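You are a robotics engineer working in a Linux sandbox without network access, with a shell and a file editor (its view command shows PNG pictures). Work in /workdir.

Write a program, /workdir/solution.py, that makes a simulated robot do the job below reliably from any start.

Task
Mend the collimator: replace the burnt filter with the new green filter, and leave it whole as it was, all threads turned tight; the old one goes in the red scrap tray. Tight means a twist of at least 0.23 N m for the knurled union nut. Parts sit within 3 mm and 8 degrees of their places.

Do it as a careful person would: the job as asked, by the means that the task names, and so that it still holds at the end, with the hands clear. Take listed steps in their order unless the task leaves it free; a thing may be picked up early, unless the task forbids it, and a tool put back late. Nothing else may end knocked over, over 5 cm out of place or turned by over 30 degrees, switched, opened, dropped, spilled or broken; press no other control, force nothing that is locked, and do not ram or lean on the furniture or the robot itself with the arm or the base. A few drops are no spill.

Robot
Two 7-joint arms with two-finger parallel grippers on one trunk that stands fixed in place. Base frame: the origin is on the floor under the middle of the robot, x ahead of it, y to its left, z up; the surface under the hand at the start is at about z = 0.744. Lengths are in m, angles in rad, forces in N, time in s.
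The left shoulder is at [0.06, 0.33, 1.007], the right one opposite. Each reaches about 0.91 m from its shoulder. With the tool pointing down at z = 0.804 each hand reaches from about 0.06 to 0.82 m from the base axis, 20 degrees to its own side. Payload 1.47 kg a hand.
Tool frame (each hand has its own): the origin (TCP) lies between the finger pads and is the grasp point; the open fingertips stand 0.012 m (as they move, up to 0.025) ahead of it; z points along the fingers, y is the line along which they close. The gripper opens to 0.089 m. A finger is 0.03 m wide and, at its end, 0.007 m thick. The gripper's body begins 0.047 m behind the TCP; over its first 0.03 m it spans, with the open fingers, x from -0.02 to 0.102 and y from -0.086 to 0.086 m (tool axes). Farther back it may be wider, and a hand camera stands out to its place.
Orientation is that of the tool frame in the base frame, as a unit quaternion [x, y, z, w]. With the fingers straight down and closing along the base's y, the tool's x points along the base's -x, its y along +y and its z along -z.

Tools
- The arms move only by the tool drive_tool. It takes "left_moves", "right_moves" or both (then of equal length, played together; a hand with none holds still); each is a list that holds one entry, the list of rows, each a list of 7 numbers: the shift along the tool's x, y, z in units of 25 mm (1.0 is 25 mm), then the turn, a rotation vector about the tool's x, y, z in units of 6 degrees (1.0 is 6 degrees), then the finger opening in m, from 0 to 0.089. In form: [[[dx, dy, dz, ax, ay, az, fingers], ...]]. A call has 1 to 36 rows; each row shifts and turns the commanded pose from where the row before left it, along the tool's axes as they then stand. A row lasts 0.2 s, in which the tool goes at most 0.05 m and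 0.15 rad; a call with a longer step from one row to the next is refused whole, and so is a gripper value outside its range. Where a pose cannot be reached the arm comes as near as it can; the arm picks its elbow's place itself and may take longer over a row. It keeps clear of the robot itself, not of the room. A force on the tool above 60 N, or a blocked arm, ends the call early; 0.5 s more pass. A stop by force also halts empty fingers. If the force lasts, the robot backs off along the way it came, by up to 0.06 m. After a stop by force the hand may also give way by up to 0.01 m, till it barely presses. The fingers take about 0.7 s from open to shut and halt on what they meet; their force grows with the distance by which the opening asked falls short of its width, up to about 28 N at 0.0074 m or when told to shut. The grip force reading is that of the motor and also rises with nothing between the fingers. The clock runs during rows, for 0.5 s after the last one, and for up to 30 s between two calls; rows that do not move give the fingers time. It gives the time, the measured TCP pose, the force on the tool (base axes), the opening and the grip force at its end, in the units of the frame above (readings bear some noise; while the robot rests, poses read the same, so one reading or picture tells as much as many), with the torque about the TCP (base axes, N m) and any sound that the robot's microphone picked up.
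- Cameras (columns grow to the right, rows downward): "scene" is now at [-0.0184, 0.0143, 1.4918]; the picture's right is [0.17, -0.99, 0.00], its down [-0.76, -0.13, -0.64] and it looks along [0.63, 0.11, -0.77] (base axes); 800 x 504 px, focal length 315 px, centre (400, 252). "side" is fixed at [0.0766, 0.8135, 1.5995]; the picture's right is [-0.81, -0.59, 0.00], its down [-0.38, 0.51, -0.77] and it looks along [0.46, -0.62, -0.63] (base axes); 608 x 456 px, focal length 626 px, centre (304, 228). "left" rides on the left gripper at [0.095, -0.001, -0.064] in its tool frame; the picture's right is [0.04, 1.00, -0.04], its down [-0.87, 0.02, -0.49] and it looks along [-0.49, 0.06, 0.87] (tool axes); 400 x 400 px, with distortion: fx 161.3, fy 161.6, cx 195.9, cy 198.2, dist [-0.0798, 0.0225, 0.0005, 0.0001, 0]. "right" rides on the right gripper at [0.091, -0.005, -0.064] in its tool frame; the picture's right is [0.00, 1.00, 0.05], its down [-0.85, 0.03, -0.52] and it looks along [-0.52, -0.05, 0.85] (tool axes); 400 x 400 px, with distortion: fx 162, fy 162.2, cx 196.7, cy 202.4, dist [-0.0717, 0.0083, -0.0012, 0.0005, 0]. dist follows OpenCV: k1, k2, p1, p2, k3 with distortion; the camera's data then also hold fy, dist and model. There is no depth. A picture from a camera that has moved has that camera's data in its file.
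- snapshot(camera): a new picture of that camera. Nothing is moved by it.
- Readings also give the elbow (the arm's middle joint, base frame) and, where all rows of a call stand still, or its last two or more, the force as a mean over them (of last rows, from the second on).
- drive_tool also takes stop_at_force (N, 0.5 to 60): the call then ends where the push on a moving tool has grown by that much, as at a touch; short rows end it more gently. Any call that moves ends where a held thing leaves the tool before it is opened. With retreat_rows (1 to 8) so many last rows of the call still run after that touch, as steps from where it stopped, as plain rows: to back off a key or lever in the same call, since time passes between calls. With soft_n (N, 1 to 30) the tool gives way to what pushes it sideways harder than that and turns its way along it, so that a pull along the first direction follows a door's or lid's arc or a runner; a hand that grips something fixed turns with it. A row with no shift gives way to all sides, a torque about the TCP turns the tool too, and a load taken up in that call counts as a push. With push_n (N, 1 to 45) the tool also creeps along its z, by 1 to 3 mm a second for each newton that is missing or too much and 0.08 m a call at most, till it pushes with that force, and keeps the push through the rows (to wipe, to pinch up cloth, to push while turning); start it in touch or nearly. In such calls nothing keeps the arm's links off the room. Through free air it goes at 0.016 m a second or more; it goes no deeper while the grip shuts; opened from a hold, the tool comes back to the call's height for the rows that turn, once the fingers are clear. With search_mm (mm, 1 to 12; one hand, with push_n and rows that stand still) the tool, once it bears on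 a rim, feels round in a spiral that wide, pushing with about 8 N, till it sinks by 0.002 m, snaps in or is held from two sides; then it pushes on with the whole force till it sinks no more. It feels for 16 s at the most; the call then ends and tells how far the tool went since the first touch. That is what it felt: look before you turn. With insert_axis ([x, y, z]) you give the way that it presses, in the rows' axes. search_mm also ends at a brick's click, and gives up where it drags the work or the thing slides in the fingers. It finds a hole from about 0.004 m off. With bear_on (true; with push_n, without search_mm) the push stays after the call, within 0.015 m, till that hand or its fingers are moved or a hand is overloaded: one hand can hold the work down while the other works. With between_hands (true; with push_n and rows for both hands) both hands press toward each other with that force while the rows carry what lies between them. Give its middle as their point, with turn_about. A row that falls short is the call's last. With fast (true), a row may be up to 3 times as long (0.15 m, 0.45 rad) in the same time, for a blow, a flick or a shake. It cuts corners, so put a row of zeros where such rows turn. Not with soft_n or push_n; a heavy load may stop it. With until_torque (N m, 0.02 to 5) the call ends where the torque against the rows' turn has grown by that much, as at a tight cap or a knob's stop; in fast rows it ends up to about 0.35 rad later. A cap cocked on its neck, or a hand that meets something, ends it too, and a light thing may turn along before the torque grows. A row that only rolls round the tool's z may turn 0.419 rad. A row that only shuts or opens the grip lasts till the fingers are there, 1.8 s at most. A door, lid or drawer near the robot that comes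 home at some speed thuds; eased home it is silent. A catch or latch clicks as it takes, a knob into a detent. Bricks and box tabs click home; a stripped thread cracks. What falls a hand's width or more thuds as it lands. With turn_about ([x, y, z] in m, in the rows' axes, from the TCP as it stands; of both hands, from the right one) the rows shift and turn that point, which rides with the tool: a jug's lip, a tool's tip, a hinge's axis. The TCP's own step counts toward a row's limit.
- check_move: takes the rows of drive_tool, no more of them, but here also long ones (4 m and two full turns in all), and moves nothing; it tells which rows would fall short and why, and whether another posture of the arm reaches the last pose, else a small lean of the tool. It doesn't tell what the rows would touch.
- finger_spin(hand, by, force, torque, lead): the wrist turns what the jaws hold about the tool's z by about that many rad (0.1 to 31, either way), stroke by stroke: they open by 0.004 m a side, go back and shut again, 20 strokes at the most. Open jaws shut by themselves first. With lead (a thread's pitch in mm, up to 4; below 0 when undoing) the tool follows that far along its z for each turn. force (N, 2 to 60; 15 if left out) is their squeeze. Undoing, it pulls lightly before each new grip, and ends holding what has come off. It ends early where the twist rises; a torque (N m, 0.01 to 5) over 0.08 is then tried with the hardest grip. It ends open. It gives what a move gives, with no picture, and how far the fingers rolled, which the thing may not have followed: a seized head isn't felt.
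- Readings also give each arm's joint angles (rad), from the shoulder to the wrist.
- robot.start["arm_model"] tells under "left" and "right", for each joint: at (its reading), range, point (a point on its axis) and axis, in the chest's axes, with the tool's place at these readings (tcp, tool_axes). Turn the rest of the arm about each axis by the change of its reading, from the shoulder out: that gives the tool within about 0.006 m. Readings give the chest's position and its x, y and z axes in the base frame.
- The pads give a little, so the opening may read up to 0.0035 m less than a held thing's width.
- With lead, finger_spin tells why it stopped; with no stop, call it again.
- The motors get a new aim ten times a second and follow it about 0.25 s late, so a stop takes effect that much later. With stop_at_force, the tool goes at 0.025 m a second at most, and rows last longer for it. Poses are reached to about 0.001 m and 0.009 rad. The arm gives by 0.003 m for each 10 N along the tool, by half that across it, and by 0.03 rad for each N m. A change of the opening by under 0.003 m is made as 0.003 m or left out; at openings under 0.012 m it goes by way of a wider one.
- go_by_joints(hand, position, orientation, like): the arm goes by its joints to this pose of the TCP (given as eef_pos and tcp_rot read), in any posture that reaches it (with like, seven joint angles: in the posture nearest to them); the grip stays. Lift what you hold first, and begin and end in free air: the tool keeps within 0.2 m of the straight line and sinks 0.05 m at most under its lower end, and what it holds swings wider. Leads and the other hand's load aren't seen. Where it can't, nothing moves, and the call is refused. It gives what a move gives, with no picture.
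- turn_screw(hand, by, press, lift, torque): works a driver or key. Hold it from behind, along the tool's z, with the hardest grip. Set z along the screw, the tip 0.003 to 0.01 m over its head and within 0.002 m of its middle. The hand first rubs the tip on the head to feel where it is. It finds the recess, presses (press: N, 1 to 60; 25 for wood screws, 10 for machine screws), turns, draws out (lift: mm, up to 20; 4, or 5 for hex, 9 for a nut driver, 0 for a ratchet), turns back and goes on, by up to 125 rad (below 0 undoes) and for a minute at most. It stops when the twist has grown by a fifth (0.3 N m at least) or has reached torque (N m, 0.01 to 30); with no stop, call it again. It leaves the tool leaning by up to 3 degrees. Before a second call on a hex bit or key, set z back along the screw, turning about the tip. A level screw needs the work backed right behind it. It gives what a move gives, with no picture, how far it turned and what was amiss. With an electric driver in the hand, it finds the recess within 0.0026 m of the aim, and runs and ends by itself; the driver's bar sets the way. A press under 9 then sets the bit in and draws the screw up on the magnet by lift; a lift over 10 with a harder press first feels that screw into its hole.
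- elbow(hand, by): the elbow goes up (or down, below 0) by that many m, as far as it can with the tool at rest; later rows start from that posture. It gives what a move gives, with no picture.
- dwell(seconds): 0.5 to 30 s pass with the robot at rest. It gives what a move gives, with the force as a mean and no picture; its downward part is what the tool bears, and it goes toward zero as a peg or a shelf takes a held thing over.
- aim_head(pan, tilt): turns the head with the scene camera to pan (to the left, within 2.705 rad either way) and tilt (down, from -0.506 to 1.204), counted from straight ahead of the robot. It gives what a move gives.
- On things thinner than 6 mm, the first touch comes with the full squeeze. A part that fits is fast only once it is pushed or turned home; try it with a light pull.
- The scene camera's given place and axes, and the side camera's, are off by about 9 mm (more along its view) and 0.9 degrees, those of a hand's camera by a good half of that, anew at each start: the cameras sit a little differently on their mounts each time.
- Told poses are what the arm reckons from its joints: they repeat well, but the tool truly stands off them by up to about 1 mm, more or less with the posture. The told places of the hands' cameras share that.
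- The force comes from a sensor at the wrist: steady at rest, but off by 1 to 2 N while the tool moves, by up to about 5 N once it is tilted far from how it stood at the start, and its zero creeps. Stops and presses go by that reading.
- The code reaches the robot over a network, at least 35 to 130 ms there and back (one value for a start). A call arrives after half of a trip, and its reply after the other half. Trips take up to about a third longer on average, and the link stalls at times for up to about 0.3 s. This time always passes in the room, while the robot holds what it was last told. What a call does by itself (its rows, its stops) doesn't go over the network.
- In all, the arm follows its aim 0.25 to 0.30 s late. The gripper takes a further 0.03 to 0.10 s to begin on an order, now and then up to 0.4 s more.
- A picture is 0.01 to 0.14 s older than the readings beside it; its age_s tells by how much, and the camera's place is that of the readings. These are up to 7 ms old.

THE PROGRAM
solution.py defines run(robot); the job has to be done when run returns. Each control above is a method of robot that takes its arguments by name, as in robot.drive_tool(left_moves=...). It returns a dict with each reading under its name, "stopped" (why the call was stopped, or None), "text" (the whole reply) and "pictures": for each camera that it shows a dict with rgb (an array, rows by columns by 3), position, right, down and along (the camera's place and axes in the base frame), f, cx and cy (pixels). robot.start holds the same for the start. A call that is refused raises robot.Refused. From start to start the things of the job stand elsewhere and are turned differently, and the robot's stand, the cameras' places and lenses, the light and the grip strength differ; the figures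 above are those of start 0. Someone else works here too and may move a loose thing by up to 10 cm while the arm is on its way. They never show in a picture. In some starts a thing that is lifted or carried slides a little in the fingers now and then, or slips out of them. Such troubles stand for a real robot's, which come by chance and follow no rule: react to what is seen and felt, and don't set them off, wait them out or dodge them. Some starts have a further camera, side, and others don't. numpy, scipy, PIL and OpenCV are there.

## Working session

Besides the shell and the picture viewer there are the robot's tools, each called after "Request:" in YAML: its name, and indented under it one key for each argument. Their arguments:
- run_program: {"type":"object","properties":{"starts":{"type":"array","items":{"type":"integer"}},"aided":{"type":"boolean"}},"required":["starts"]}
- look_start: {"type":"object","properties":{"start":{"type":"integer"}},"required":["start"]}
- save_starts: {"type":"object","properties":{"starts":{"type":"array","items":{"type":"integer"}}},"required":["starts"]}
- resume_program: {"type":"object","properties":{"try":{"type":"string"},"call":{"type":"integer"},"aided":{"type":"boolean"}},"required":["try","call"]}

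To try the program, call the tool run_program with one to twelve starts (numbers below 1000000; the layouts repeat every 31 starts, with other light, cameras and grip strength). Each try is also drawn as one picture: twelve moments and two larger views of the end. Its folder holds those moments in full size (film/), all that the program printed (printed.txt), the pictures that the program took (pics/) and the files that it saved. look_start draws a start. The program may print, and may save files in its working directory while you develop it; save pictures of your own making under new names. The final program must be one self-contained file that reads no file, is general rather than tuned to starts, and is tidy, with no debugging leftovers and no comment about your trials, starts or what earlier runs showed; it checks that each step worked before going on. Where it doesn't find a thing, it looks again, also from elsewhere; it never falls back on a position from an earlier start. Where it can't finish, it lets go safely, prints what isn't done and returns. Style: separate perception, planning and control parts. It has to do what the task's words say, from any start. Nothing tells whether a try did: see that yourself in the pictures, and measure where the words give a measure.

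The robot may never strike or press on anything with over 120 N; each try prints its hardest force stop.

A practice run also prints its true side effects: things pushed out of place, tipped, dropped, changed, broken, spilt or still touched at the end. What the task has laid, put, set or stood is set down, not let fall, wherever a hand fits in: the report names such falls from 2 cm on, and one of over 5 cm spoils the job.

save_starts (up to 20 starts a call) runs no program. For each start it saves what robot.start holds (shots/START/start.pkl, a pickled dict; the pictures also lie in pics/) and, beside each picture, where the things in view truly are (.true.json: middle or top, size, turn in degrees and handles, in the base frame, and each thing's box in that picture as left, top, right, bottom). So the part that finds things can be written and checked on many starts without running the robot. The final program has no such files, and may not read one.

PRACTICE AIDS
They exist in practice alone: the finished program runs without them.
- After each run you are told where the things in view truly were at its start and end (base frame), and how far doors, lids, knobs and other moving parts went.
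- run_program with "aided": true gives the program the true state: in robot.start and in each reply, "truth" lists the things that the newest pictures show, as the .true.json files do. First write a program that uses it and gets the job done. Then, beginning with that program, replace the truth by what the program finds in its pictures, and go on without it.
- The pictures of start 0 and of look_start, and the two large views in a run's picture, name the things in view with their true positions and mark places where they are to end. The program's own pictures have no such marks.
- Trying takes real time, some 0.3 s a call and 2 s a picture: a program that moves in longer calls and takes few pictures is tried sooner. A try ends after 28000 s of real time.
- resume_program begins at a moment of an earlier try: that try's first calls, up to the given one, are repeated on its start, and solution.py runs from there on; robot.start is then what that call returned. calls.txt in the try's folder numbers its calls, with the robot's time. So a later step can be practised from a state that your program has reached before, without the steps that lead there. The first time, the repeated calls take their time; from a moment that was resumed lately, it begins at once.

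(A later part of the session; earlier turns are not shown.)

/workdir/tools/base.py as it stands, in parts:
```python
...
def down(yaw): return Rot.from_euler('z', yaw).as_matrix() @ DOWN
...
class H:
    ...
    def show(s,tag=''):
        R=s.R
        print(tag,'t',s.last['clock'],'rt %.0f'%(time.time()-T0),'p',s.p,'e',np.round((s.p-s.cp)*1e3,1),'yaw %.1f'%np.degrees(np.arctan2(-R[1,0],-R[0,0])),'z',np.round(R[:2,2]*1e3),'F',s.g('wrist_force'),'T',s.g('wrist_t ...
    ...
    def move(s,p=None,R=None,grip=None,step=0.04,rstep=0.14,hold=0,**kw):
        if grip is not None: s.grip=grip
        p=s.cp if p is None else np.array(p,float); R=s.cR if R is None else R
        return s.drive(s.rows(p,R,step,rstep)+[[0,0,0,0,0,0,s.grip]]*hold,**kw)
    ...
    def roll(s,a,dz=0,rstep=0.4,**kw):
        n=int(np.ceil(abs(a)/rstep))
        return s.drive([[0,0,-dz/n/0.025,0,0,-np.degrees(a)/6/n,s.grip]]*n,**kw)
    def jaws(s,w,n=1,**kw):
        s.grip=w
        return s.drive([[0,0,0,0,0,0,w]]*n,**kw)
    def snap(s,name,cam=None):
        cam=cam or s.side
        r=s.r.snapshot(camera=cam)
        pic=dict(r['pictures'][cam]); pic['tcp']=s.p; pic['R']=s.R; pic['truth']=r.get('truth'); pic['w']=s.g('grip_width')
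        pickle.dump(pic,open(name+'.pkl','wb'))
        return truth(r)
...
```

```bash
cd /workdir; D=$(ls -d runs/* | tail -1); grep -v '^      [a-z]' $D/printed.txt | sed 's/stopped in row/STOP/; s/(left hand.*//; s/ T \[.*\] w/ w/; s/ q \[.*\]//' | head -c 7000
```

```text
 t 152.5 rt 97 p [0.6112 0.2539 0.8097] e [0. 0. 0.] yaw 90.0 z [10. -7.] F [0.1 0.2 0.5] w 0.0605 ff 0.1 
g1 t 158.3 rt 102 p [0.6223 0.2111 0.7864] e [-0.7  0.6  0.4] yaw 60.3 z [-1. -3.] F [-0.3  0.2  0.2] w 0.026 ff 28.0 
g2 t 161.9 rt 106 p [0.6227 0.2104 0.7865] e [-0.3 -0.1  0.5] yaw 150.1 z [ 2. -1.] F [0.2 0.1 0.2] w 0.026 ff 27.6 
    settle [-0.3  0.3  0.2]
    settle [-0.5 -0.7 -1.1]
    settle [0.8 0.4 0.2]
    settle [-0.4  0.1  0.2]
above 0 t 169.4 rt 117 p [0.5962 0.017  0.8212] e [-0.8  0.3  0.2] yaw 150.1 z [2. 1.] F [-0.2  0.1 -0.1] w 0.026 ff 28.2 
  in t 172.2 rt 121 p [0.5968 0.0167 0.8152] e [-0.2  0.   0. ] yaw 150.1 z [2. 1.] F [0.  0.2 0.5] w 0.026 ff 28.2 STOP 10 
    settle [ 0.5 -0.2  0.5]
    settle [ 0.   0.  -0.9]
above 0.001 t 175.5 rt 126 p [0.5976 0.0169 0.8201] e [-0.7 -0.2 -0.3] yaw 150.1 z [2. 1.] F [ 0.   0.3 -0.1] w 0.026 ff 27.3 
  in t 177.9 rt 129 p [0.5976 0.0168 0.8154] e [-0.7 -0.3  0. ] yaw 150.1 z [2. 1.] F [ 0.  -0.2  0.6] w 0.026 ff 28.1 STOP 9 
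    settle [-0.6  0.4 -0.1]
    settle [ 0.6 -0.6 -0.3]
    settle [-0.6  0.2 -0. ]
    settle [ 0.5  0.4 -0. ]
above 0.0017 t 182.7 rt 136 p [0.5988 0.0173 0.821 ] e [-0.6  0.7 -0.4] yaw 150.1 z [2. 1.] F [-0.1  0.1 -0.2] w 0.026 ff 27.8 
  in t 185.0 rt 139 p [0.5979 0.0163 0.8168] e [-1.5 -0.3  0. ] yaw 150.1 z [1. 2.] F [-0.4  0.   0. ] w 0.026 ff 27.6 STOP 8 
    settle [ 0.1  0.9 -0. ]
    settle [ 0.1 -0.3 -0.4]
    settle [ 0.2 -0.1 -0.4]
    settle [-1.  -0.4  0.6]
above 0.0025 t 190.1 rt 147 p [0.5981 0.0165 0.8216] e [-1.2 -0.4 -0. ] yaw 150.1 z [2. 1.] F [-0.2  0.2 -0.4] w 0.026 ff 28.1 
  in t 192.4 rt 150 p [0.5982 0.0163 0.8169] e [-1.1 -0.6  0. ] yaw 150.1 z [2. 1.] F [-0.3  0.1  0.1] w 0.026 ff 28.2 STOP 9 
    settle [0.1 0.3 0.2]
    settle [ 0.1 -1.  -0. ]
    settle [ 0.1  0.3 -0.1]
    settle [ 0.   0.2 -0.1]
above -0.001 t 197.3 rt 158 p [0.5956 0.0171 0.8209] e [-0.6  0.1  0.2] yaw 150.1 z [2. 1.] F [0.  0.1 0. ] w 0.026 ff 27.8 
  in t 200.1 rt 162 p [0.5965 0.0167 0.8151] e [ 0.3 -0.3  0. ] yaw 150.1 z [2. 1.] F [ 0.6 -0.2  0.7] w 0.026 ff 28.3 STOP 10 
    settle [-0.5  0.   0.1]
    settle [0.5 0.1 0.2]
    settle [-0.7  0.1 -0. ]
    settle [ 0.7  0.1 -0.1]
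above -0.0017 t 205.0 rt 169 p [0.5956 0.017  0.8209] e [-0.5  0.   0.4] yaw 150.1 z [2. 1.] F [-0.2  0.1 -0.2] w 0.026 ff 27.9 
  in t 207.7 rt 173 p [0.5963 0.0168 0.8154] e [ 0.2 -0.2  0. ] yaw 150.1 z [2. 1.] F [ 0.4 -0.2  0.5] w 0.026 ff 27.6 STOP 10 
    settle [-0.4 -0.2 -0. ]
    settle [ 0.4  1.  -0. ]
    settle [-0.4 -0.4 -0.3]
    settle [ 0.5 -0.2 -0. ]
above -0.0025 t 212.5 rt 180 p [0.5946 0.0167 0.821 ] e [-0.3 -0.3 -0.2] yaw 150.1 z [2. 1.] F [-0.1  0.4 -0.1] w 0.026 ff 27.7 
  in t 214.9 rt 184 p [0.5951 0.017  0.8174] e [0.2 0.  0. ] yaw 150.2 z [ 8. -2.] F [1.3 0.1 0.9] w 0.026 ff 27.4 STOP 9 
pre t 216.5 rt 186 p [0.5996 0.0171 0.8195] e [0.  0.2 0.5] yaw 150.2 z [-1. -2.] F [-0.2  0.4  0.1] w 0.026 ff 27.5 
search t 222.8 rt 197 p [0.5961 0.0169 0.8153] e [-3.5  0.  -3.7] yaw 150.0 z [11. -5.] F [ 0.9 -0.2  0.4] w 0.026 ff 28.3 STOP 5 
STOP 5 
zero t 223.7 rt 199 p [0.5961 0.0169 0.8153] e [-3.5  0.  -3.7] yaw 150.0 z [11. -5.] F [0.3 0.  0.3] w 0.026 ff 27.6 
up t 224.5 rt 200 p [0.5961 0.0169 0.823 ] e [ 0.   0.  -0.3] yaw 150.0 z [12. -3.] F [-0.2  0.3 -0.2] w 0.026 ff 28.0 
    settle [ 0.7  0.2 -0. ]
    settle [-0.4  0.  -0.3]
    settle [-0.3  0.1 -0.2]
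    settle [0.8 0.2 0.5]
  in t 231.4 rt 210 p [0.5971 0.0166 0.8152] e [ 0.2 -0.2  0. ] yaw 150.0 z [11. -5.] F [-0.2  0.1  0.5] w 0.026 ff 27.8 STOP 10 
g1 t 240.1 rt 218 p [0.69   0.2091 0.7889] e [-0.   0.1  0.9] yaw 60.0 z [11. -3.] F [-0.2  0.4  0.7] w 0.026 ff 28.1 
g2 t 243.6 rt 221 p [0.6904 0.2091 0.7886] e [0.4 0.1 0.6] yaw 150.2 z [10. -3.] F [0.  0.1 0.2] w 0.026 ff 27.8 
    settle [-0.1 -0.3 -0.6]
    settle [ 0.  -0.2 -0.4]
  in t 254.6 rt 237 p [0.5969 0.0166 0.8296] e [0.1 0.4 0. ] yaw 150.2 z [12. -1.] F [-0.1  0.2  0.5] w 0.026 ff 28.1 STOP 10 
g1 t 263.8 rt 247 p [0.6004 0.1179 0.8015] e [-0.6 -0.1 -0.5] yaw 60.1 z [ 7. -5.] F [0.  0.2 0.2] w 0.0131 ff 27.2 
g2 t 267.4 rt 251 p [0.6002 0.1183 0.8017] e [-0.8  0.3 -0.3] yaw 149.8 z [14. -2.] F [-0.2  0.   0. ] w 0.0131 ff 27.3 
    settle [-1.   0.5 -0.6]
    settle [ 0.3 -0.4  0.1]
    settle [ 0.2 -0.5  0.2]
    settle [0.1 0.5 0. ]
  in t 276.9 rt 266 p [0.5972 0.017  0.8545] e [-0.4  0.2  0. ] yaw 149.7 z [14. -2.] F [0.  0.4 0. ] w 0.0131 ff 28.1 STOP 10 
g1 t 286.0 rt 276 p [0.6895 0.1201 0.8059] e [-0.5  0.1  0.9] yaw 60.1 z [10. -6.] F [ 0.3  0.4 -0.4] w 0.0437 ff 28.0 
g2 t 289.6 rt 280 p [0.6894 0.1201 0.8058] e [-0.6  0.1  0.8] yaw 150.2 z [13. -7.] F [ 0.4 -0.1 -0.1] w 0.0444 ff 27.7 
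    settle [ 0.4 -0.2 -0.1]
    settle [ 0.4 -0.1 -0.2]
    settle [-0.6  1.2  0.7]
    settle [ 0.8 -0.3 -0.8]
  in t 300.9 rt 298 p [0.5969 0.0166 0.8354] e [-1.2  0.4  0. ] yaw 150.1 z [10. -3.] F [-0.4  0.2  0.3] w 0.0444 ff 27.5 STOP 21 
```

```bash
cd /workdir; cat > tools/e6.py <<'E'
def run(robot):
    L=H(robot,'left'); L.grip=0.03; L.show()
    c=np.array([0.5967,0.0169])
    def tr():
        T=L.snap('x'); print('      ',[(T[k]['centre'],T[k]['yaw'],T[k]['tilt']) for k in ('knurled union nut','collimator service stand')])
    L.move([c[0],c[1],L.cp[2]-0.001],down(np.radians(150))); L.show('press')
    L.roll(2.9); L.show('backturn'); tr()
    done=False
    for i in range(7):
        for k in range(2):
            L.roll(-2.8,-0.0015*2.8/6.283,until_torque=0.15); L.show('  turn')
            if L.last['stopped']: done=True; print(L.last['stopped']); break
        tr()
        if done: break
        L.jaws(0.056); L.roll(5.6); L.jaws(0.03); L.show('grip')
    L.jaws(0.03,4); L.show('rest')
    for i in range(14):
        L.roll(-0.05); L.jaws(0.03,4); L.show('tight'); 
        if i%2: tr()
E
cat tools/base.py tools/e6.py > solution.py; tail -2 runs/008_start7/calls.txt; grep -A1 '^search' runs/008_start7/printed.txt | tail -1
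```

```text
246 300.9 s drive_tool
247 301.0 s snapshot
stopped in row 5 (left hand): it sank and bears again, or is held from two sides; the commanded pose is now the measured one
```

Request:
resume_program:
  try: "runs/008_start7"
  call: 246
  aided: true

```text
start 7: the program ran to its end; ended at 369 s after 60 calls; force stops 0; side effects: tube nut is still touched; picture: runs/009_start7/film.png
truly, at the start (base frame, m): collimator service stand middle [0.597, 0.017, 0.769], turned -88.0 degrees; green filter middle [0.623, 0.21, 0.764], turned -78.0 degrees; brass collimator tube middle [0.597, 0.017, 0.84], turned -88.0 degrees; knurled union nut middle [0.597, 0.017, 0.803], turned -88.0 degrees; red scrap tray top [0.646, -0.148, 0.753], turned 97.0 degrees; crystallising dish middle [0.516, -0.103, 0.764], turned -131.0 degrees; reagent jar middle [0.502, -0.296, 0.803], turned -116.0 degrees; red scrap tray middle [0.646, -0.148, 0.763], turned -83.0 degrees; lab bottle middle [0.555, 0.412, 0.82], turned 119.0 degrees; service board middle [0.64, 0.166, 0.753], turned -89.0 degrees
truly, at the end (base frame, m): collimator service stand middle [0.596, 0.017, 0.769], turned -85.0 degrees; green filter middle [0.597, 0.017, 0.793], turned -75.0 degrees; blue pinhole disc middle [0.597, 0.017, 0.805], turned -86.0 degrees; brass collimator tube middle [0.596, 0.017, 0.84], turned -92.0 degrees; knurled union nut middle [0.596, 0.017, 0.803], turned -24.0 degrees; burnt filter middle [0.636, -0.126, 0.761], turned 102.0 degrees; red scrap tray top [0.646, -0.148, 0.753], turned 97.0 degrees; crystallising dish middle [0.516, -0.103, 0.764], turned -131.0 degrees; service board middle [0.64, 0.166, 0.753], turned -89.0 degrees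; red scrap tray middle [0.646, -0.148, 0.763], turned -83.0 degrees; collimator leaflet middle [0.888, -0.058, 0.882], turned -82.0 degrees; reagent jar middle [0.502, -0.296, 0.803], turned -116.0 degrees; lab bottle middle [0.555, 0.412, 0.82], turned 119.0 degrees; laundry basket middle [0.783, 0.412, 0.798], turned -176.0 degrees; lint-free cloth middle [0.716, -0.524, 0.86], its own corners [[0.816, -0.58, 0.86], [0.773, -0.429, 0.861], [0.622, -0.469, 0.862], [0.664, -0.62, 0.86]], 100% lying open
.13] w 0.0444 ff 28.1 q [ 0.037 -2.066] 
       [([0.597, 0.017, 0.803], -5.0, 0), ([0.597, 0.017, 0.769], -82.0, 0)]
tight t 344.7 rt 305 p [0.5979 0.0175 0.829 ] e [1.2 0.6 0. ] yaw 27.4 z [0. 8.] F [-0.1 -0.1 -0.2] T [-0.05 -0.01  0.14] w 0.0444 ff 28.0 q [ 0.047 -2.11 ] 
tight t 346.9 rt 312 p [0.5979 0.0174 0.829 ] e [1.2 0.5 0. ] yaw 24.7 z [0. 8.] F [0.1 0.  0.2] T [-0.05 -0.01  0.18] w 0.0444 ff 27.5 q [ 0.056 -2.152] 
       [([0.597, 0.017, 0.803], -10.0, 0), ([0.597, 0.017, 0.769], -82.0, 0)]
tight t 349.2 rt 319 p [0.5979 0.0173 0.8289] e [ 1.2  0.4 -0.1] yaw 22.0 z [2. 9.] F [0.2 0.  0. ] T [-0.04  0.02  0.19] w 0.0444 ff 27.9 q [ 0.066 -2.194] 
tight t 351.4 rt 326 p [0.598  0.0172 0.8289] e [ 1.3  0.3 -0.1] yaw 19.1 z [ 2. 11.] F [ 0.  -0.3 -0.1] T [-0.04  0.02  0.23] w 0.0444 ff 27.6 q [ 0.077 -2.239] 
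       [([0.597, 0.017, 0.803], -16.0, 0), ([0.597, 0.017, 0.769], -82.0, 0)]
tight t 353.7 rt 333 p [0.5978 0.0171 0.8288] e [ 1.1  0.2 -0.2] yaw 16.4 z [3. 8.] F [ 3.1 -1.5  0. ] T [0.25 0.1  0.24] w 0.0444 ff 27.3 q [ 0.087 -2.281] 
tight t 355.9 rt 340 p [0.5978 0.017  0.8288] e [ 1.1  0.1 -0.2] yaw 13.4 z [ 3. 10.] F [ 2.6 -0.8  0.2] T [-0.04  0.03  0.33] w 0.0444 ff 28.1 q [ 0.098 -2.33 ] 
       [([0.597, 0.017, 0.803], -21.0, 0), ([0.597, 0.017, 0.769], -82.0, 0)]
tight t 358.2 rt 348 p [0.597 0.017 0.829] e [0.3 0.1 0. ] yaw 10.8 z [ 4. -2.] F [ 1.1 -1.9  0.1] T [-0.06  0.02  0.58] w 0.0439 ff 27.0 q [ 0.112 -2.374] 
tight t 360.4 rt 354 p [0.5977 0.0168 0.8292] e [ 1.  -0.1  0.2] yaw 7.9 z [-4.  2.] F [ 0.8 -1.9 -0.1] T [-0.08 -0.02  0.57] w 0.0439 ff 28.1 q [ 0.122 -2.424] 
       [([0.597, 0.017, 0.803], -21.0, 0), ([0.597, 0.017, 0.769], -82.0, 0)]
tight t 362.7 rt 362 p [0.5981 0.0168 0.8292] e [ 1.4 -0.1  0.2] yaw 5.2 z [-2. -2.] F [ 1.8 -2.   0. ] T [-0.14  0.03  0.59] w 0.0439 ff 27.6 q [ 0.133 -2.468] 
tight t 364.9 rt 369 p [0.5975 0.0167 0.8292] e [ 0.8 -0.2  0.2] yaw 2.7 z [-0.  2.] F [ 1. -2.  0.] T [-0.05  0.02  0.77] w 0.0439 ff 27.8 q [ 0.14  -2.503] 
       [([0.597, 0.017, 0.803], -22.0, 0), ([0.597, 0.017, 0.769], -82.0, 0)]
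tight t 367.2 rt 377 p [0.5973 0.017  0.8292] e [0.6 0.1 0.2] yaw 0.0 z [-2.  2.] F [ 0.2 -2.   0.1] T [-0.1   0.04  0.88] w 0.0437 ff 27.6 q [ 0.152 -2.548] 
tight t 369.4 rt 383 p [0.5976 0.0171 0.8292] e [0.9 0.2 0.2] yaw -2.6 z [-2.  2.] F [ 0.6 -1.   0.1] T [-0.05  0.05  0.87] w 0.0439 ff 27.8 q [ 0.161 -2.59 ] 
       [([0.596, 0.017, 0.803], -24.0, 0), ([0.596, 0.017, 0.769], -85.0, 0)]
```

```bash
cd /workdir; D=$(ls -d runs/* | tail -1); cat $D/printed.txt | sed 's/ rt [0-9]*//' | head -c 4800
```

```text
 t 300.9 p [0.5972 0.0164 0.8351] e [0. 0. 0.] yaw 150.1 z [10. -3.] F [-0.3  0.3  0.3] T [-0.05  0.   -0.01] w 0.0444 ff 27.6 q [-0.372 -0.154] stopped in row 21 (left hand): the force on the tool changed by as much as was asked; the 
press t 301.7 p [0.5974 0.0163 0.835 ] e [ 0.7 -0.6  0.9] yaw 150.1 z [2. 1.] F [-1.3  1.1  2.1] T [-0.16 -0.02  0.  ] w 0.0444 ff 27.9 q [-0.372 -0.154] 
backturn t 304.1 p [0.5972 0.016  0.8343] e [ 0.5 -0.9  0.2] yaw -45.2 z [0. 0.] F [ 0.  -0.8 -0.5] T [-0.03  0.   -0.62] w 0.0444 ff 28.0 q [-0.871  2.498] 
       [([0.597, 0.017, 0.809], 150.0, 0), ([0.597, 0.017, 0.769], -79.0, 0)]
  turn t 306.1 p [0.5952 0.0172 0.8336] e [-1.5  0.3  0.2] yaw 156.2 z [-7.  6.] F [-5.   1.2  1.5] T [-0.03  0.07  0.02] w 0.0444 ff 27.9 q [-0.391 -0.054] 
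  turn t 308.1 p [0.5975 0.0165 0.8329] e [ 0.8 -0.4  0.1] yaw -4.5 z [4. 2.] F [ 0.2  0.4 -0.5] T [-0.06  0.04 -0.03] w 0.0444 ff 27.9 q [ 0.152 -2.623] 
       [([0.597, 0.017, 0.807], -170.0, 0), ([0.597, 0.017, 0.769], -79.0, 0)]
grip t 313.6 p [0.5966 0.0164 0.8328] e [-0.1 -0.5  0. ] yaw -43.7 z [ 3. -3.] F [-0.4  0.4 -0.1] T [-0.1   0.04  0.02] w 0.0439 ff 27.7 q [-0.871  2.52 ] 
  turn t 315.6 p [0.5958 0.017  0.8322] e [-0.9  0.1  0.1] yaw 155.2 z [-3.  3.] F [-4.5  1.8  1.7] T [-0.07  0.23  0.02] w 0.0439 ff 27.4 q [-0.386 -0.072] 
  turn t 317.6 p [0.5973 0.0167 0.8316] e [ 0.6 -0.2  0.2] yaw -4.9 z [0. 2.] F [-0.2  0.6 -0.1] T [-0.08  0.06  0.02] w 0.0439 ff 28.0 q [ 0.161 -2.627] 
       [([0.597, 0.017, 0.806], -131.0, 0), ([0.597, 0.017, 0.769], -79.0, 0)]
grip t 323.1 p [0.5971 0.0162 0.8312] e [ 0.4 -0.7 -0.2] yaw -43.9 z [-1. -4.] F [-1.1 -0.3  0.4] T [-0.12  0.08  0.  ] w 0.0444 ff 28.3 q [-0.873  2.513] 
  turn t 325.1 p [0.5953 0.0172 0.8306] e [-1.4  0.3 -0.2] yaw 155.6 z [-5.  5.] F [-5.7  1.4  2.3] T [0.12 0.03 0.  ] w 0.0444 ff 27.8 q [-0.386 -0.063] 
  turn t 327.1 p [0.5975 0.0167 0.83  ] e [ 0.8 -0.2 -0.1] yaw -4.9 z [ 2. -2.] F [ 0.   0.2 -0.2] T [-0.09  0.06 -0.02] w 0.0444 ff 28.0 q [ 0.164 -2.63 ] 
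       [([0.597, 0.017, 0.805], -92.0, 0), ([0.597, 0.017, 0.769], -79.0, 0)]
grip t 332.6 p [0.5973 0.016  0.8302] e [ 0.6 -0.9  0.1] yaw -43.8 z [ 2. -1.] F [ 1.2 -0.8  0. ] T [-0.13  0.06  0.01] w 0.0437 ff 27.6 q [-0.869  2.519] 
  turn t 334.6 p [0.5953 0.0172 0.8294] e [-1.4  0.3 -0. ] yaw 155.2 z [-3.  3.] F [-5.1  2.1  2.9] T [0.12 0.17 0.02] w 0.0437 ff 28.2 q [-0.394 -0.075] 
  turn t 336.5 p [0.5978 0.0177 0.829 ] e [1.1 0.8 0. ] yaw 35.5 z [0. 6.] F [1.1 1.  0. ] T [ 0.01  0.07 -0.11] w 0.0444 ff 27.6 q [ 0.019 -1.983] stopped in row 7 (left hand): the torque grew by the amount asked; the commanded pose is n
stopped in row 7 (left hand): the torque grew by the amount asked; the commanded pose is now the measured one
       [([0.597, 0.017, 0.803], 1.0, 0), ([0.597, 0.017, 0.769], -82.0, 0)]
rest t 338.0 p [0.5978 0.0177 0.829 ] e [1.1 0.8 0. ] yaw 35.6 z [0. 6.] F [1.2 2.1 0.3] T [ 0.03  0.03 -0.09] w 0.0444 ff 28.1 q [ 0.017 -1.983] 
tight t 340.2 p [0.5978 0.0176 0.829 ] e [1.1 0.7 0. ] yaw 33.0 z [0. 6.] F [0.3 0.5 0. ] T [-0.01 -0.01  0.1 ] w 0.0444 ff 28.3 q [ 0.026 -2.023] 
tight t 342.4 p [0.5979 0.0176 0.829 ] e [1.2 0.7 0. ] yaw 30.3 z [-0.  8.] F [ 0.3  0.2 -0.1] T [-0.06  0.03  0.13] w 0.0444 ff 28.1 q [ 0.037 -2.066] 
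       [([0.597, 0.017, 0.803], -5.0, 0), ([0.597, 0.017, 0.769], -82.0, 0)]
tight t 344.7 p [0.5979 0.0175 0.829 ] e [1.2 0.6 0. ] yaw 27.4 z [0. 8.] F [-0.1 -0.1 -0.2] T [-0.05 -0.01  0.14] w 0.0444 ff 28.0 q [ 0.047 -2.11 ] 
tight t 346.9 p [0.5979 0.0174 0.829 ] e [1.2 0.5 0. ] yaw 24.7 z [0. 8.] F [0.1 0.  0.2] T [-0.05 -0.01  0.18] w 0.0444 ff 27.5 q [ 0.056 -2.152] 
       [([0.597, 0.017, 0.803], -10.0, 0), ([0.597, 0.017, 0.769], -82.0, 0)]
tight t 349.2 p [0.5979 0.0173 0.8289] e [ 1.2  0.4 -0.1] yaw 22.0 z [2. 9.] F [0.2 0.  0. ] T [-0.04  0.02  0.19] w 0.0444 ff 27.9 q [ 0.066 -2.194] 
tight t 351.4 p [0.598  0.0172 0.8289] e [ 1.3  0.3 -0.1] yaw 19.1 z [ 2. 11.] F [ 0.  -0.3 -0.1] T [-0.04  0.02  0.23] w 0.0444 ff 27.6 q [ 0.077 -2.239] 
       [([0.597, 0.017, 0.803], -16.0, 0), ([0.597, 0.017, 0.769], -82.0, 0)]
tight t 353.7 p [0.5978 0.0171 0.8288] e [ 1.1  0.2 -0.2] yaw 16.4 z [3. 8.] F [ 3.1 -1.5  0. ] T [0.25 0.1  0.24] w 0.0444 ff 27.3 q [ 0.087 -2.281] 
tight t 355.9 p [0.5978 0.017  0.8288] e [ 1.1  0.1 -0.2] yaw 13.4 z [ 3. 10.] F [ 2.6 -0.8  0.2] T [-0.04  0.03  0.33] w 0.0444 ff 28.1 q [ 0.098 -2.33 ] 
       [([0.597, 0.017, 0.803], -21.0, 0), ([0.597, 0.017, 0.769], -82.0, 0)]
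tight t 358.2 p [0.597 0.017 0.829] e [0.3 0.1 0. ] yaw 10.8 z [ 4. -2.] F [ 1.1 -1.9  0.1] T [-0.06  0.02  0.58] w 0.0439 ff 27.0 q [ 0.112 -2.374] 
tight t 360.4 p [0.5977 0.0168 0.8292] e [ 1.  -0.1  0.2] yaw 7.9 z [-4.  2.] F [ 0.8 -1.9 -0.1] T [-0.08 -0.02  0.57] w 0.0439 f
```

```bash
cd /workdir; mkdir -p src
cat > src/geo.py <<'E'
import numpy as np
import cv2
from collections import namedtuple
from scipy.spatial.transform import Rotation

UP = np.array([0.0, 0.0, 1.0])
Pose = namedtuple("Pose", "p R")


def unit(v):
    return v / np.linalg.norm(v)


def turn(rotvec):
    return cv2.Rodrigues(np.asarray(rotvec, float))[0]


def rotvec_of(R):
    return Rotation.from_matrix(R).as_rotvec()


def swing_to(axis):
    """Rotation vector of the shortest turn that takes UP to the axis."""
    normal = np.array([-axis[1], axis[0], 0.0])
    sine = np.linalg.norm(normal)
    if sine < 1e-9:
        return np.array([0.0 if axis[2] > 0 else np.pi, 0.0, 0.0])
    return normal / sine * np.arctan2(sine, axis[2])


def wrap(angle):
    return (angle + np.pi) % (2 * np.pi) - np.pi


def tool_axes(heading, tilt=0.0):
    """Tool pointing down, its camera toward the heading, its fingers tilted that way."""
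    return turn(heading * UP) @ turn([0.0, -tilt, 0.0]) @ np.diag([1.0, -1.0, -1.0])


def split_axes(R):
    """A tool orientation as (swing away from straight down, heading)."""
    swing = swing_to(-R[:, 2])
    x = turn(-swing) @ R[:, 0]
    return swing, np.arctan2(x[1], x[0])


def raised(pose, dz):
    return Pose(pose.p + dz * UP, pose.R)
E
cat > tools/collect.py <<'E'
import pickle,time
np.set_printoptions(precision=4, suppress=True, linewidth=200)
class Arm:
    def __init__(s,robot,side):
        s.robot=robot; s.side=side; s.last=robot.start; s.aim=s.pose; s.opening=0.089
        s.shoulder=np.array(robot.start['chest position'])+robot.start['arm_model'][side]['point'][0]
    def g(s,k): return np.array(s.last[s.side+'_'+k])
    @property
    def pose(s): return Pose(s.g('eef_pos'),Rotation.from_quat(s.g('tcp_rot')).as_matrix())
    def az(s,p): d=p-s.shoulder; return np.arctan2(d[1],d[0])
    def stretch(s,pose):
        z=pose.R[:,2]; d=pose.p-0.247*z-s.shoulder; a=d@z
        return np.hypot(a,np.linalg.norm(d-a*z)-0.076)
    def pull(s,pose):
        while s.stretch(pose)>0.625:
            a=s.az(pose.p); pose=Pose(pose.p-0.005*np.array([np.cos(a),np.sin(a),0]),pose.R)
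        return pose
    def go(s,goal,opening=None,step=0.05,rs=0.3):
        if opening is not None: s.opening=opening
        a=s.aim; s0,h0=split_axes(a.R); s1,h1=split_axes(goal.R)
        ref=s.az(a.p)+s.g('joint angles')[6]; h0=ref+wrap(h0-ref); ref=s.az(goal.p); h1=ref+wrap(h1-ref)
        n=int(max(np.linalg.norm(goal.p-a.p)/step,np.hypot(h1-h0,2*np.linalg.norm(s1-s0))/rs))+1
        rows=[];prev=a
        for t in np.arange(1,n+1)/n:
            q=Pose(a.p+t*(goal.p-a.p),turn(s0+t*(s1-s0))@tool_axes(h0+t*(h1-h0)))
            rows.append([*map(float,prev.R.T@(q.p-prev.p)/0.025),*map(float,np.degrees(rotvec_of(prev.R.T@q.R))/6),s.opening]); prev=q
        t0=s.last['clock']
        s.last=s.robot.drive_tool(**{s.side+'_moves':[rows]},fast=True); s.aim=prev
        m=s.pose
        print(s.side,'n',n,'t',s.last['clock'],'p',m.p,'e',np.round((m.p-prev.p)*1e3,1),np.round(rotvec_of(m.R@prev.R.T)*1e3),'st %.3f'%s.stretch(prev),'rho %.2f'%(h1-ref),'q',s.g('joint angles'),'elb',s.g('elbow')[2],' | '.join(s.last['text'].split('head pan, tilt')[-1].split('\n')[1:]))
    def snap(s,name):
        r=s.robot.snapshot(camera=s.side); pic=dict(r['pictures'][s.side]); pic.update(tcp=s.pose.p,R=s.pose.R,truth=r.get('truth'),w=float(s.g('grip_width')),side=s.side)
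        pickle.dump(pic,open(f'{s.side}_{name}.pkl','wb'))
        TR.update({t['name']:t for t in r['truth'] if 'centre' in t})
TR={}
def run(robot):
    t0=time.time()
    L,R=Arm(robot,'left'),Arm(robot,'right')
    rest=lambda A:Pose(np.array([0.36,1.2*A.shoulder[1],1.1]),tool_axes(-1.0))
    R.go(rest(R))
    for A in (L,R):
        sg=np.sign(A.shoulder[1])
        for i,y in enumerate((0.12,-0.04)):
            A.go(Pose(np.array([0.545,sg*y,1.03]),tool_axes(0,0.26)),0.089); A.snap('sv%d'%i)
        st=TR['collimator service stand']; c=np.array([*st['centre'][:2],st['foot_top_z'][0]]); az=A.az(c)
        for i,(h,t) in enumerate(((0,0.5),(2.0,0),(0,0),(-2.0,0))):
            A.go(A.pull(Pose(c+0.175*UP,tool_axes(az+h,t)))); A.snap('cal%d'%i)
        if A is L:
            g=np.array(TR['green filter']['centre']); Rg=tool_axes(A.az(g)-0.6,0.15)
            A.go(A.pull(Pose(g+0.16*UP,Rg)),0.06); A.snap('g0')
            A.go(Pose(g+0.07*UP,Rg),0.044); A.snap('g1')
            A.go(Pose(g+0.032*UP,Rg),0.044,step=0.02); A.snap('g2')
            A.go(A.pull(Pose(g+0.2*UP,Rg)),0.026); A.snap('g3')
            A.go(rest(A))
    print('real',t0,time.time()-t0)
E
cat src/geo.py tools/collect.py > solution.py
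python3 - <<'E'
import json,glob,pickle,numpy as np
rows=[];q=[]
for s in range(31):
    T={}
    for f in sorted(glob.glob(f'shots/{s}/pics/*.true.json')):
        for t in json.load(open(f))['things']:
            if 'centre' in t: T[t['name']]=t
    st,n,tb,g=[T[k] for k in ('collimator service stand','knurled union nut','brass collimator tube','green filter')]
    z=st['foot_top_z'][0]
    rows.append([*st['size'],n['size'][0],n['size'][2],n['foot_top_z'][0]-z,n['foot_top_z'][1]-z,*tb['size'],tb['foot_top_z'][0]-z,tb['foot_top_z'][1]-z,g['size'][0],g['size'][2]])
    S=pickle.load(open(f'shots/{s}/start.pkl','rb')); q.append((S['left_joint angles'][6],S['right_joint angles'][6]))
    if 'laundry basket' in T: print(T['laundry basket'])
r=np.array(rows); s=(r[:,0]+r[:,1])/0.23
print(np.round((r/s[:,None]).mean(0)*1e3,2)); print(np.round((r/s[:,None]).std(0)*1e3,2)); print(np.round(s,3)); print(np.array(q).min(0),np.array(q).max(0))
E
```

```text
{'name': 'laundry basket', 'centre': [0.74, 0.542, 0.778], 'size': [0.291, 0.246, 0.086], 'yaw': -175.0, 'tilt': 0, 'foot_top_z': [0.735, 0.821], 'box': [225, 0, 426, 147]}
[120.   110.    38.96  44.01  45.49  31.08  76.51  26.09  25.29  60.
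  59.78 119.74  26.09  14.9 ]
[0.18 0.18 0.28 0.32 0.29 0.52 0.6  0.27 0.29 0.34 0.47 0.43 0.27 0.26]
[1.026 1.    1.03  1.03  1.026 0.957 1.017 1.009 0.961 1.026 1.    0.983
 0.983 0.965 1.065 0.943 0.987 0.926 0.965 0.974 1.074 1.057 0.926 1.083
 0.991 1.07  0.991 1.017 1.009 0.983 1.009]
[-2.702 -2.623] [-2.407 -2.314]
```

Request:
run_program:
  starts: [0,1,2,4,36,9,15,16,20,22,23,27]
  aided: true

```text
start 0: the program ran to its end; ended at 30 s after 34 calls; force stops 0; side effects: none; picture: runs/010_start0/film.png
truly, at the start (base frame, m): collimator service stand middle [0.588, 0.057, 0.764], turned -86.0 degrees; green filter middle [0.467, 0.213, 0.756], turned 177.0 degrees; brass collimator tube middle [0.588, 0.057, 0.836], turned -86.0 degrees; knurled union nut middle [0.588, 0.057, 0.799], turned -86.0 degrees; red scrap tray top [0.6, -0.116, 0.749], turned 94.0 degrees; long-stemmed green ball middle [0.485, -0.276, 0.796], turned -27.0 degrees; service board middle [0.56, 0.219, 0.748], turned -84.0 degrees; crystallising dish middle [0.372, 0.02, 0.759], turned -90.0 degrees; red scrap tray middle [0.6, -0.116, 0.759], turned -86.0 degrees; reagent jar middle [0.481, 0.448, 0.799], turned 121.0 degrees; lint-free cloth middle [0.633, -0.496, 0.855], its own corners [[0.729, -0.558, 0.855], [0.695, -0.404, 0.856], [0.541, -0.436, 0.857], [0.575, -0.589, 0.856]], 100% lying open
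truly, at the end (base frame, m): collimator service stand middle [0.588, 0.057, 0.764], turned -86.0 degrees; green filter middle [0.467, 0.213, 0.756], turned 177.0 degrees; brass collimator tube middle [0.588, 0.057, 0.836], turned -86.0 degrees; knurled union nut middle [0.588, 0.057, 0.799], turned -86.0 degrees; red scrap tray top [0.6, -0.116, 0.749], turned 94.0 degrees; long-stemmed green ball middle [0.485, -0.276, 0.796], turned -27.0 degrees; reagent jar middle [0.481, 0.448, 0.799], turned 121.0 degrees; lint-free cloth middle [0.633, -0.496, 0.855], its own corners [[0.729, -0.558, 0.855], [0.695, -0.404, 0.856], [0.541, -0.436, 0.857], [0.575, -0.589, 0.856]], 100% lying open; red scrap tray middle [0.6, -0.116, 0.759], turned -86.0 degrees; service board middle [0.56, 0.219, 0.748], turned -84.0 degrees
ft n 4 t 8.4 p [0.5873 0.056  0.9195] e [-0.7 -1.   0.5] [-1. -5.  2.] st 0.419 rho 0.00 q [ 0.717  0.208 -0.236  2.145  0.126  0.291 -0.089] elb 1.2831 
left n 8 t 11.5 p [0.588  0.0569 0.9187] e [ 0.  -0.1 -0.3] [4. 4. 1.] st 0.542 rho 2.00 q [ 0.913  0.522 -0.553  1.555  0.29   1.152  1.824] elb 1.239 
left n 7 t 13.8 p [0.5879 0.0565 0.9195] e [-0.1 -0.5  0.5] [ 2.  1. -6.] st 0.542 rho 0.00 q [ 0.632  0.466 -0.19   1.562  0.093  1.124 -0.061] elb 1.2459 
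left n 7 t 15.9 p [0.588  0.0574 0.9198] e [0.  0.4 0.8] [-1. -4. -0.] st 0.542 rho -2.00 q [ 0.389  0.456  0.108  1.574 -0.056  1.11  -1.965] elb 1.2468 
left n 6 t 17.9 p [0.4673 0.2132 0.9165] e [0.3 0.2 0.5] [-1. -6.  6.] st 0.349 rho -0.60 q [ 0.298 -0.175 -0.052  2.421  0.113  0.77  -0.707] elb 1.3051 
left n 2 t 19.1 p [0.4673 0.2131 0.8263] e [0.3 0.1 0.3] [ 1. -3.  2.] st 0.323 rho -0.60 q [ 0.307  0.023 -0.049  2.512  0.185  0.49  -0.778] elb 1.2989 
left n 2 t 20.1 p [0.4675 0.2132 0.7875] e [ 0.5  0.2 -0.5] [ 1. -3.  1.] st 0.318 rho -0.60 q [ 0.302  0.133 -0.033  2.522  0.248  0.372 -0.834] elb 1.29 
left n 4 t 21.6 p [0.4668 0.213  0.9552] e [-0.2  0.  -0.8] [ 1. -3.  1.] st 0.367 rho -0.60 q [ 0.29  -0.227 -0.045  2.351  0.098  0.895 -0.691] elb 1.3039 
left n 6 t 23.7 p [0.3595 0.3963 1.1002] e [-0.5  0.4  0.2] [-4. -3. -2.] st 0.411 rho -1.22 q [ 0.192 -0.606 -0.283  2.175 -0.155  1.55  -1.04 ] elb 1.2772 
right n 7 t 24.5 p [ 0.395  -0.3249  1.0763] e [-150.  -204.9   46.3] [  229.   189. -1749.] st 0.466 rho -0.41 q [ 2.475 -1.773 -0.377  1.972 -1.129  2.731 -3.063] elb 0.9961 
right n 4 t 25.4 p [ 0.395  -0.3249  1.0763] e [-150.  -364.9   46.3] [  229.   189. -1749.] st 0.545 rho -0.65 q [ 2.475 -1.773 -0.377  1.972 -1.129  2.731 -3.063] elb 0.9961 
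right n 4 t 26.4 p [ 0.395  -0.3249  1.0763] e [-193.  -381.9  157.3] [  342.   541. -2332.] st 0.478 rho 0.00 q [ 2.475 -1.773 -0.377  1.972 -1.129  2.731 -3.063] elb 0.9961 
right n 8 t 27.3 p [ 0.395  -0.3249  1.0763] e [-193.  -381.9  157.3] [   0.    0. 1890.] st 0.600 rho 2.00 q [ 2.475 -1.773 -0.377  1.972 -1.129  2.731 -3.063] elb 0.9961 
right n 15 t 28.2 p [ 0.395  -0.3249  1.0763] e [-193.  -381.9  157.3] [   -0.    -0. -2393.] st 0.600 rho 0.00 q [ 2.475 -1.773 -0.377  1.972 -1.129  2.731 -3.063] elb 0.9961 
right n 7 t 30.3 p [ 0.3946 -0.3248  1.0765] e [-193.4 -381.8  157.5] [   -3.    -4. -2401.] st 0.600 rho -2.00 q [ 2.063 -1.548 -0.656  2.035 -1.021  2.349 -1.319] elb 1.0552 
real 1799131234.5321686 34.81627869606018

start 1: the program ran to its end; ended at 30 s after 34 calls; force stops 0; side effects: none; picture: runs/010_start1/film.png
truly, at the start (base frame, m): collimator service stand middle [0.621, -0.035, 0.75], turned -85.0 degrees; green filter middle [0.657, 0.172, 0.746], turned 171.0 degrees; brass collimator tube middle [0.621, -0.035, 0.821], turned -85.0 degrees; knurled union nut middle [0.621, -0.035, 0.785], turned -85.0 degrees; red scrap tray top [0.596, -0.192, 0.735], turned 85.0 degrees; conical flask middle [0.429, -0.403, 0.803], turned 92.0 degrees; red scrap tray middle [0.596, -0.192, 0.746], turned -95.0 degrees; crystallising dish middle [0.413, -0.069, 0.747], turned -127.0 degrees; service board middle [0.595, 0.205, 0.735], turned -90.0 degrees; lint-free cloth middle [0.675, -0.52, 0.842], its own corners [[0.774, -0.579, 0.842], [0.734, -0.426, 0.843], [0.581, -0.463, 0.844], [0.621, -0.616, 0.842]], 100% lying open
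truly, at the end (base frame, m): collimator service stand middle [0.621, -0.035, 0.75], turned -85.0 degrees; green filter middle [0.657, 0.172, 0.746], turned 171.0 degrees; brass collimator tube middle [0.621, -0.035, 0.821], turned -85.0 degrees; knurled union nut middle [0.621, -0.035, 0.785], turned -85.0 degrees; red scrap tray top [0.596, -0.192, 0.735], turned 85.0 degrees; conical flask middle [0.429, -0.403, 0.803], turned 92.0 degrees; lint-free cloth middle [0.675, -0.52, 0.842], its own corners [[0.774, -0.579, 0.842], [0.734, -0.426, 0.843], [0.581, -0.463, 0.844], [0.621, -0.616, 0.842]], 100% lying open; red scrap tray middle [0.596, -0.192, 0.746], turned -95.0 degrees; crystallising dish middle [0.413, -0.069, 0.747], turned -127.0 degrees
6204 -0.0358  0.9059] e [-0.6 -0.8 -0.1] [-2. -2. -1.] st 0.491 rho 0.00 q [ 0.55   0.443  0.03   1.834 -0.024  0.361  0.016] elb 1.2491 
left n 8 t 11.0 p [ 0.6213 -0.0347  0.9054] e [ 0.3  0.3 -0.6] [ 3. -3. -1.] st 0.611 rho 2.00 q [ 0.764  0.801 -0.326  1.086  0.239  1.288  1.888] elb 1.1748 
left n 7 t 13.1 p [ 0.621  -0.0344  0.9051] e [ 0.   0.6 -0.9] [ 3. -3. -1.] st 0.611 rho 0.00 q [ 0.56   0.777  0.031  1.094 -0.028  1.271  0.012] elb 1.1791 
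left n 7 t 15.2 p [ 0.6204 -0.035   0.9055] e [-0.6  0.  -0.5] [ 2.  1. -5.] st 0.611 rho -2.00 q [ 0.36   0.81   0.382  1.086 -0.286  1.297 -1.873] elb 1.174 
left n 6 t 17.0 p [0.6569 0.1718 0.906 ] e [-0.1 -0.2  0. ] [-3.  2.  5.] st 0.529 rho -0.60 q [ 0.185  0.461  0.056  1.637  0.084  0.925 -0.667] elb 1.246 
left n 2 t 18.2 p [0.6569 0.1724 0.8157] e [-0.1  0.4 -0.3] [-3.  2.  2.] st 0.514 rho -0.60 q [ 0.182  0.586  0.061  1.716  0.084  0.723 -0.684] elb 1.2222 
left n 2 t 19.2 p [0.6573 0.1725 0.7781] e [0.3 0.5 0.1] [-3.  2.  2.] st 0.512 rho -0.60 q [ 0.18   0.656  0.065  1.724  0.084  0.646 -0.691] elb 1.207 
left n 4 t 20.9 p [0.657  0.1718 0.946 ] e [ 0.  -0.2  0. ] [-1.  1.  2.] st 0.541 rho -0.60 q [ 0.171  0.426  0.072  1.574  0.07   1.023 -0.653] elb 1.2519 
left n 9 t 24.1 p [0.3607 0.3953 1.0995] e [ 0.7 -0.8 -0.5] [-3.  4.  1.] st 0.411 rho -1.22 q [-0.021 -0.572 -0.134  2.175 -0.072  1.538 -1.133] elb 1.281 
right n 7 t 24.8 p [ 0.4124 -0.3367  1.0531] e [-132.6 -216.7   23.1] [  242.   178. -1873.] st 0.466 rho -0.41 q [ 2.423 -1.833 -0.417  2.005 -1.23   2.716 -3.061] elb 0.978 
right n 4 t 25.7 p [ 0.4133 -0.3369  1.0528] e [-131.7 -376.9   22.8] [  242.   178. -1873.] st 0.545 rho -0.65 q [ 2.424 -1.833 -0.417  2.004 -1.234  2.716 -3.065] elb 0.9779 
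right n 4 t 26.5 p [ 0.4133 -0.3377  1.0517] e [-207.7 -302.7  145.7] [  408.   486. -2308.] st 0.456 rho 0.00 q [ 2.421 -1.836 -0.417  2.007 -1.236  2.717 -3.067] elb 0.9771 
right n 8 t 27.4 p [ 0.4133 -0.3376  1.0518] e [-207.7 -302.6  145.8] [   1.    2. 1915.] st 0.577 rho 2.00 q [ 2.421 -1.836 -0.417  2.007 -1.236  2.717 -3.067] elb 0.9771 
right n 15 t 28.2 p [ 0.4133 -0.3376  1.0518] e [-207.7 -302.6  145.8] [   -2.    -1. -2369.] st 0.577 rho 0.00 q [ 2.421 -1.836 -0.417  2.007 -1.236  2.717 -3.067] elb 0.9771 
right n 7 t 30.2 p [ 0.4128 -0.3372  1.0516] e [-208.2 -302.2  145.6] [   -2.    -9. -2367.] st 0.577 rho -2.00 q [ 2.112 -1.662 -0.653  2.049 -1.134  2.416 -1.229] elb 1.0217 
real 1799131240.0806732 36.20697808265686

start 2: the program ran to its end; ended at 33 s after 34 calls; force stops 0; side effects: none; picture: runs/010_start2/film.png
truly, at the start (base frame, m): collimator service stand middle [0.691, 0.054, 0.754], turned -91.0 degrees; green filter middle [0.546, 0.199, 0.749], turned -9.0 degrees; brass collimator tube middle [0.691, 0.054, 0.827], turned -91.0 degrees; knurled union nut middle [0.691, 0.054, 0.789], turned -91.0 degrees; red scrap tray top [0.652, -0.162, 0.738], turned 63.0 degrees; solvent bottle middle [0.495, 0.468, 0.839], turned 123.0 degrees; service board middle [0.603, 0.226, 0.738], turned -97.0 degrees; crystallising dish middle [0.473, -0.04, 0.748], turned -128.0 degrees; red scrap tray middle [0.652, -0.162, 0.747], turned -117.0 degrees
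truly, at the end (base frame, m): collimator service stand middle [0.691, 0.054, 0.754], turned -91.0 degrees; green filter middle [0.546, 0.199, 0.749], turned -9.0 degrees; brass collimator tube middle [0.691, 0.054, 0.827], turned -91.0 degrees; knurled union nut middle [0.691, 0.054, 0.789], turned -91.0 degrees; red scrap tray top [0.652, -0.162, 0.738], turned 63.0 degrees; solvent bottle middle [0.495, 0.468, 0.839], turned 123.0 degrees; lint-free cloth middle [0.698, -0.479, 0.845], its own corners [[0.795, -0.539, 0.845], [0.759, -0.386, 0.846], [0.605, -0.42, 0.847], [0.642, -0.573, 0.846]], 100% lying open
 5 t 10.3 p [0.6909 0.0533 0.9083] e [-0.1 -0.7 -0.7] [ 4.  2. -0.] st 0.510 rho 0.00 q [ 0.663  0.518 -0.278  1.726  0.278  0.426 -0.183] elb 1.2361 
left n 8 t 12.6 p [0.6812 0.057  0.9089] e [-0.6 -1.  -0.1] [-3. -0.  0.] st 0.621 rho 2.00 q [ 0.726  0.911 -0.623  0.976  0.492  1.382  1.796] elb 1.153 
left n 7 t 14.6 p [0.6817 0.0572 0.9088] e [-0.1 -0.8 -0.2] [ 4. -1. -0.] st 0.621 rho 0.00 q [ 0.579  0.853 -0.316  0.984  0.239  1.335 -0.103] elb 1.1621 
left n 7 t 16.7 p [0.6816 0.0568 0.9089] e [-0.2 -1.2 -0.1] [ 1. -4. -3.] st 0.621 rho -2.00 q [ 0.414  0.829  0.003  0.995 -0.005  1.314 -1.998] elb 1.1659 
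left n 6 t 18.8 p [0.5463 0.1985 0.9085] e [ 0.3 -0.5 -0.5] [-0. -2.  1.] st 0.421 rho -0.60 q [ 0.447  0.099 -0.216  2.138  0.155  0.791 -0.735] elb 1.2941 
left n 2 t 19.8 p [0.5459 0.1985 0.8196] e [-0.1 -0.5  0.6] [-2. -1. -1.] st 0.401 rho -0.60 q [ 0.421  0.264 -0.178  2.215  0.253  0.557 -0.82 ] elb 1.2759 
left n 2 t 20.9 p [0.5457 0.1986 0.7809] e [-0.3 -0.4 -0.1] [-2. -1. -1.] st 0.398 rho -0.60 q [ 0.442  0.358 -0.188  2.222  0.339  0.466 -0.89 ] elb 1.2639 
left n 4 t 22.3 p [0.5453 0.1985 0.9489] e [-0.7 -0.5 -0.1] [-0. -2.  1.] st 0.435 rho -0.60 q [ 0.473  0.044 -0.244  2.082  0.127  0.899 -0.707] elb 1.298 
left n 7 t 25.2 p [0.3605 0.3952 1.0997] e [ 0.5 -0.9 -0.3] [-2.  1.  1.] st 0.411 rho -1.22 q [ 0.323 -0.625 -0.365  2.171 -0.208  1.564 -0.977] elb 1.273 
right n 7 t 26.8 p [ 0.3634 -0.3158  1.096 ] e [-181.6 -195.8   66. ] [  214.   202. -1586.] st 0.466 rho -0.41 q [ 2.506 -1.726 -0.337  1.977 -0.976  2.73  -3.06 ] elb 1.011 
right n 4 t 27.7 p [ 0.365  -0.3159  1.0958] e [-180.  -355.9   65.8] [  214.   202. -1586.] st 0.545 rho -0.65 q [ 2.508 -1.726 -0.337  1.974 -0.981  2.731 -3.065] elb 1.01 
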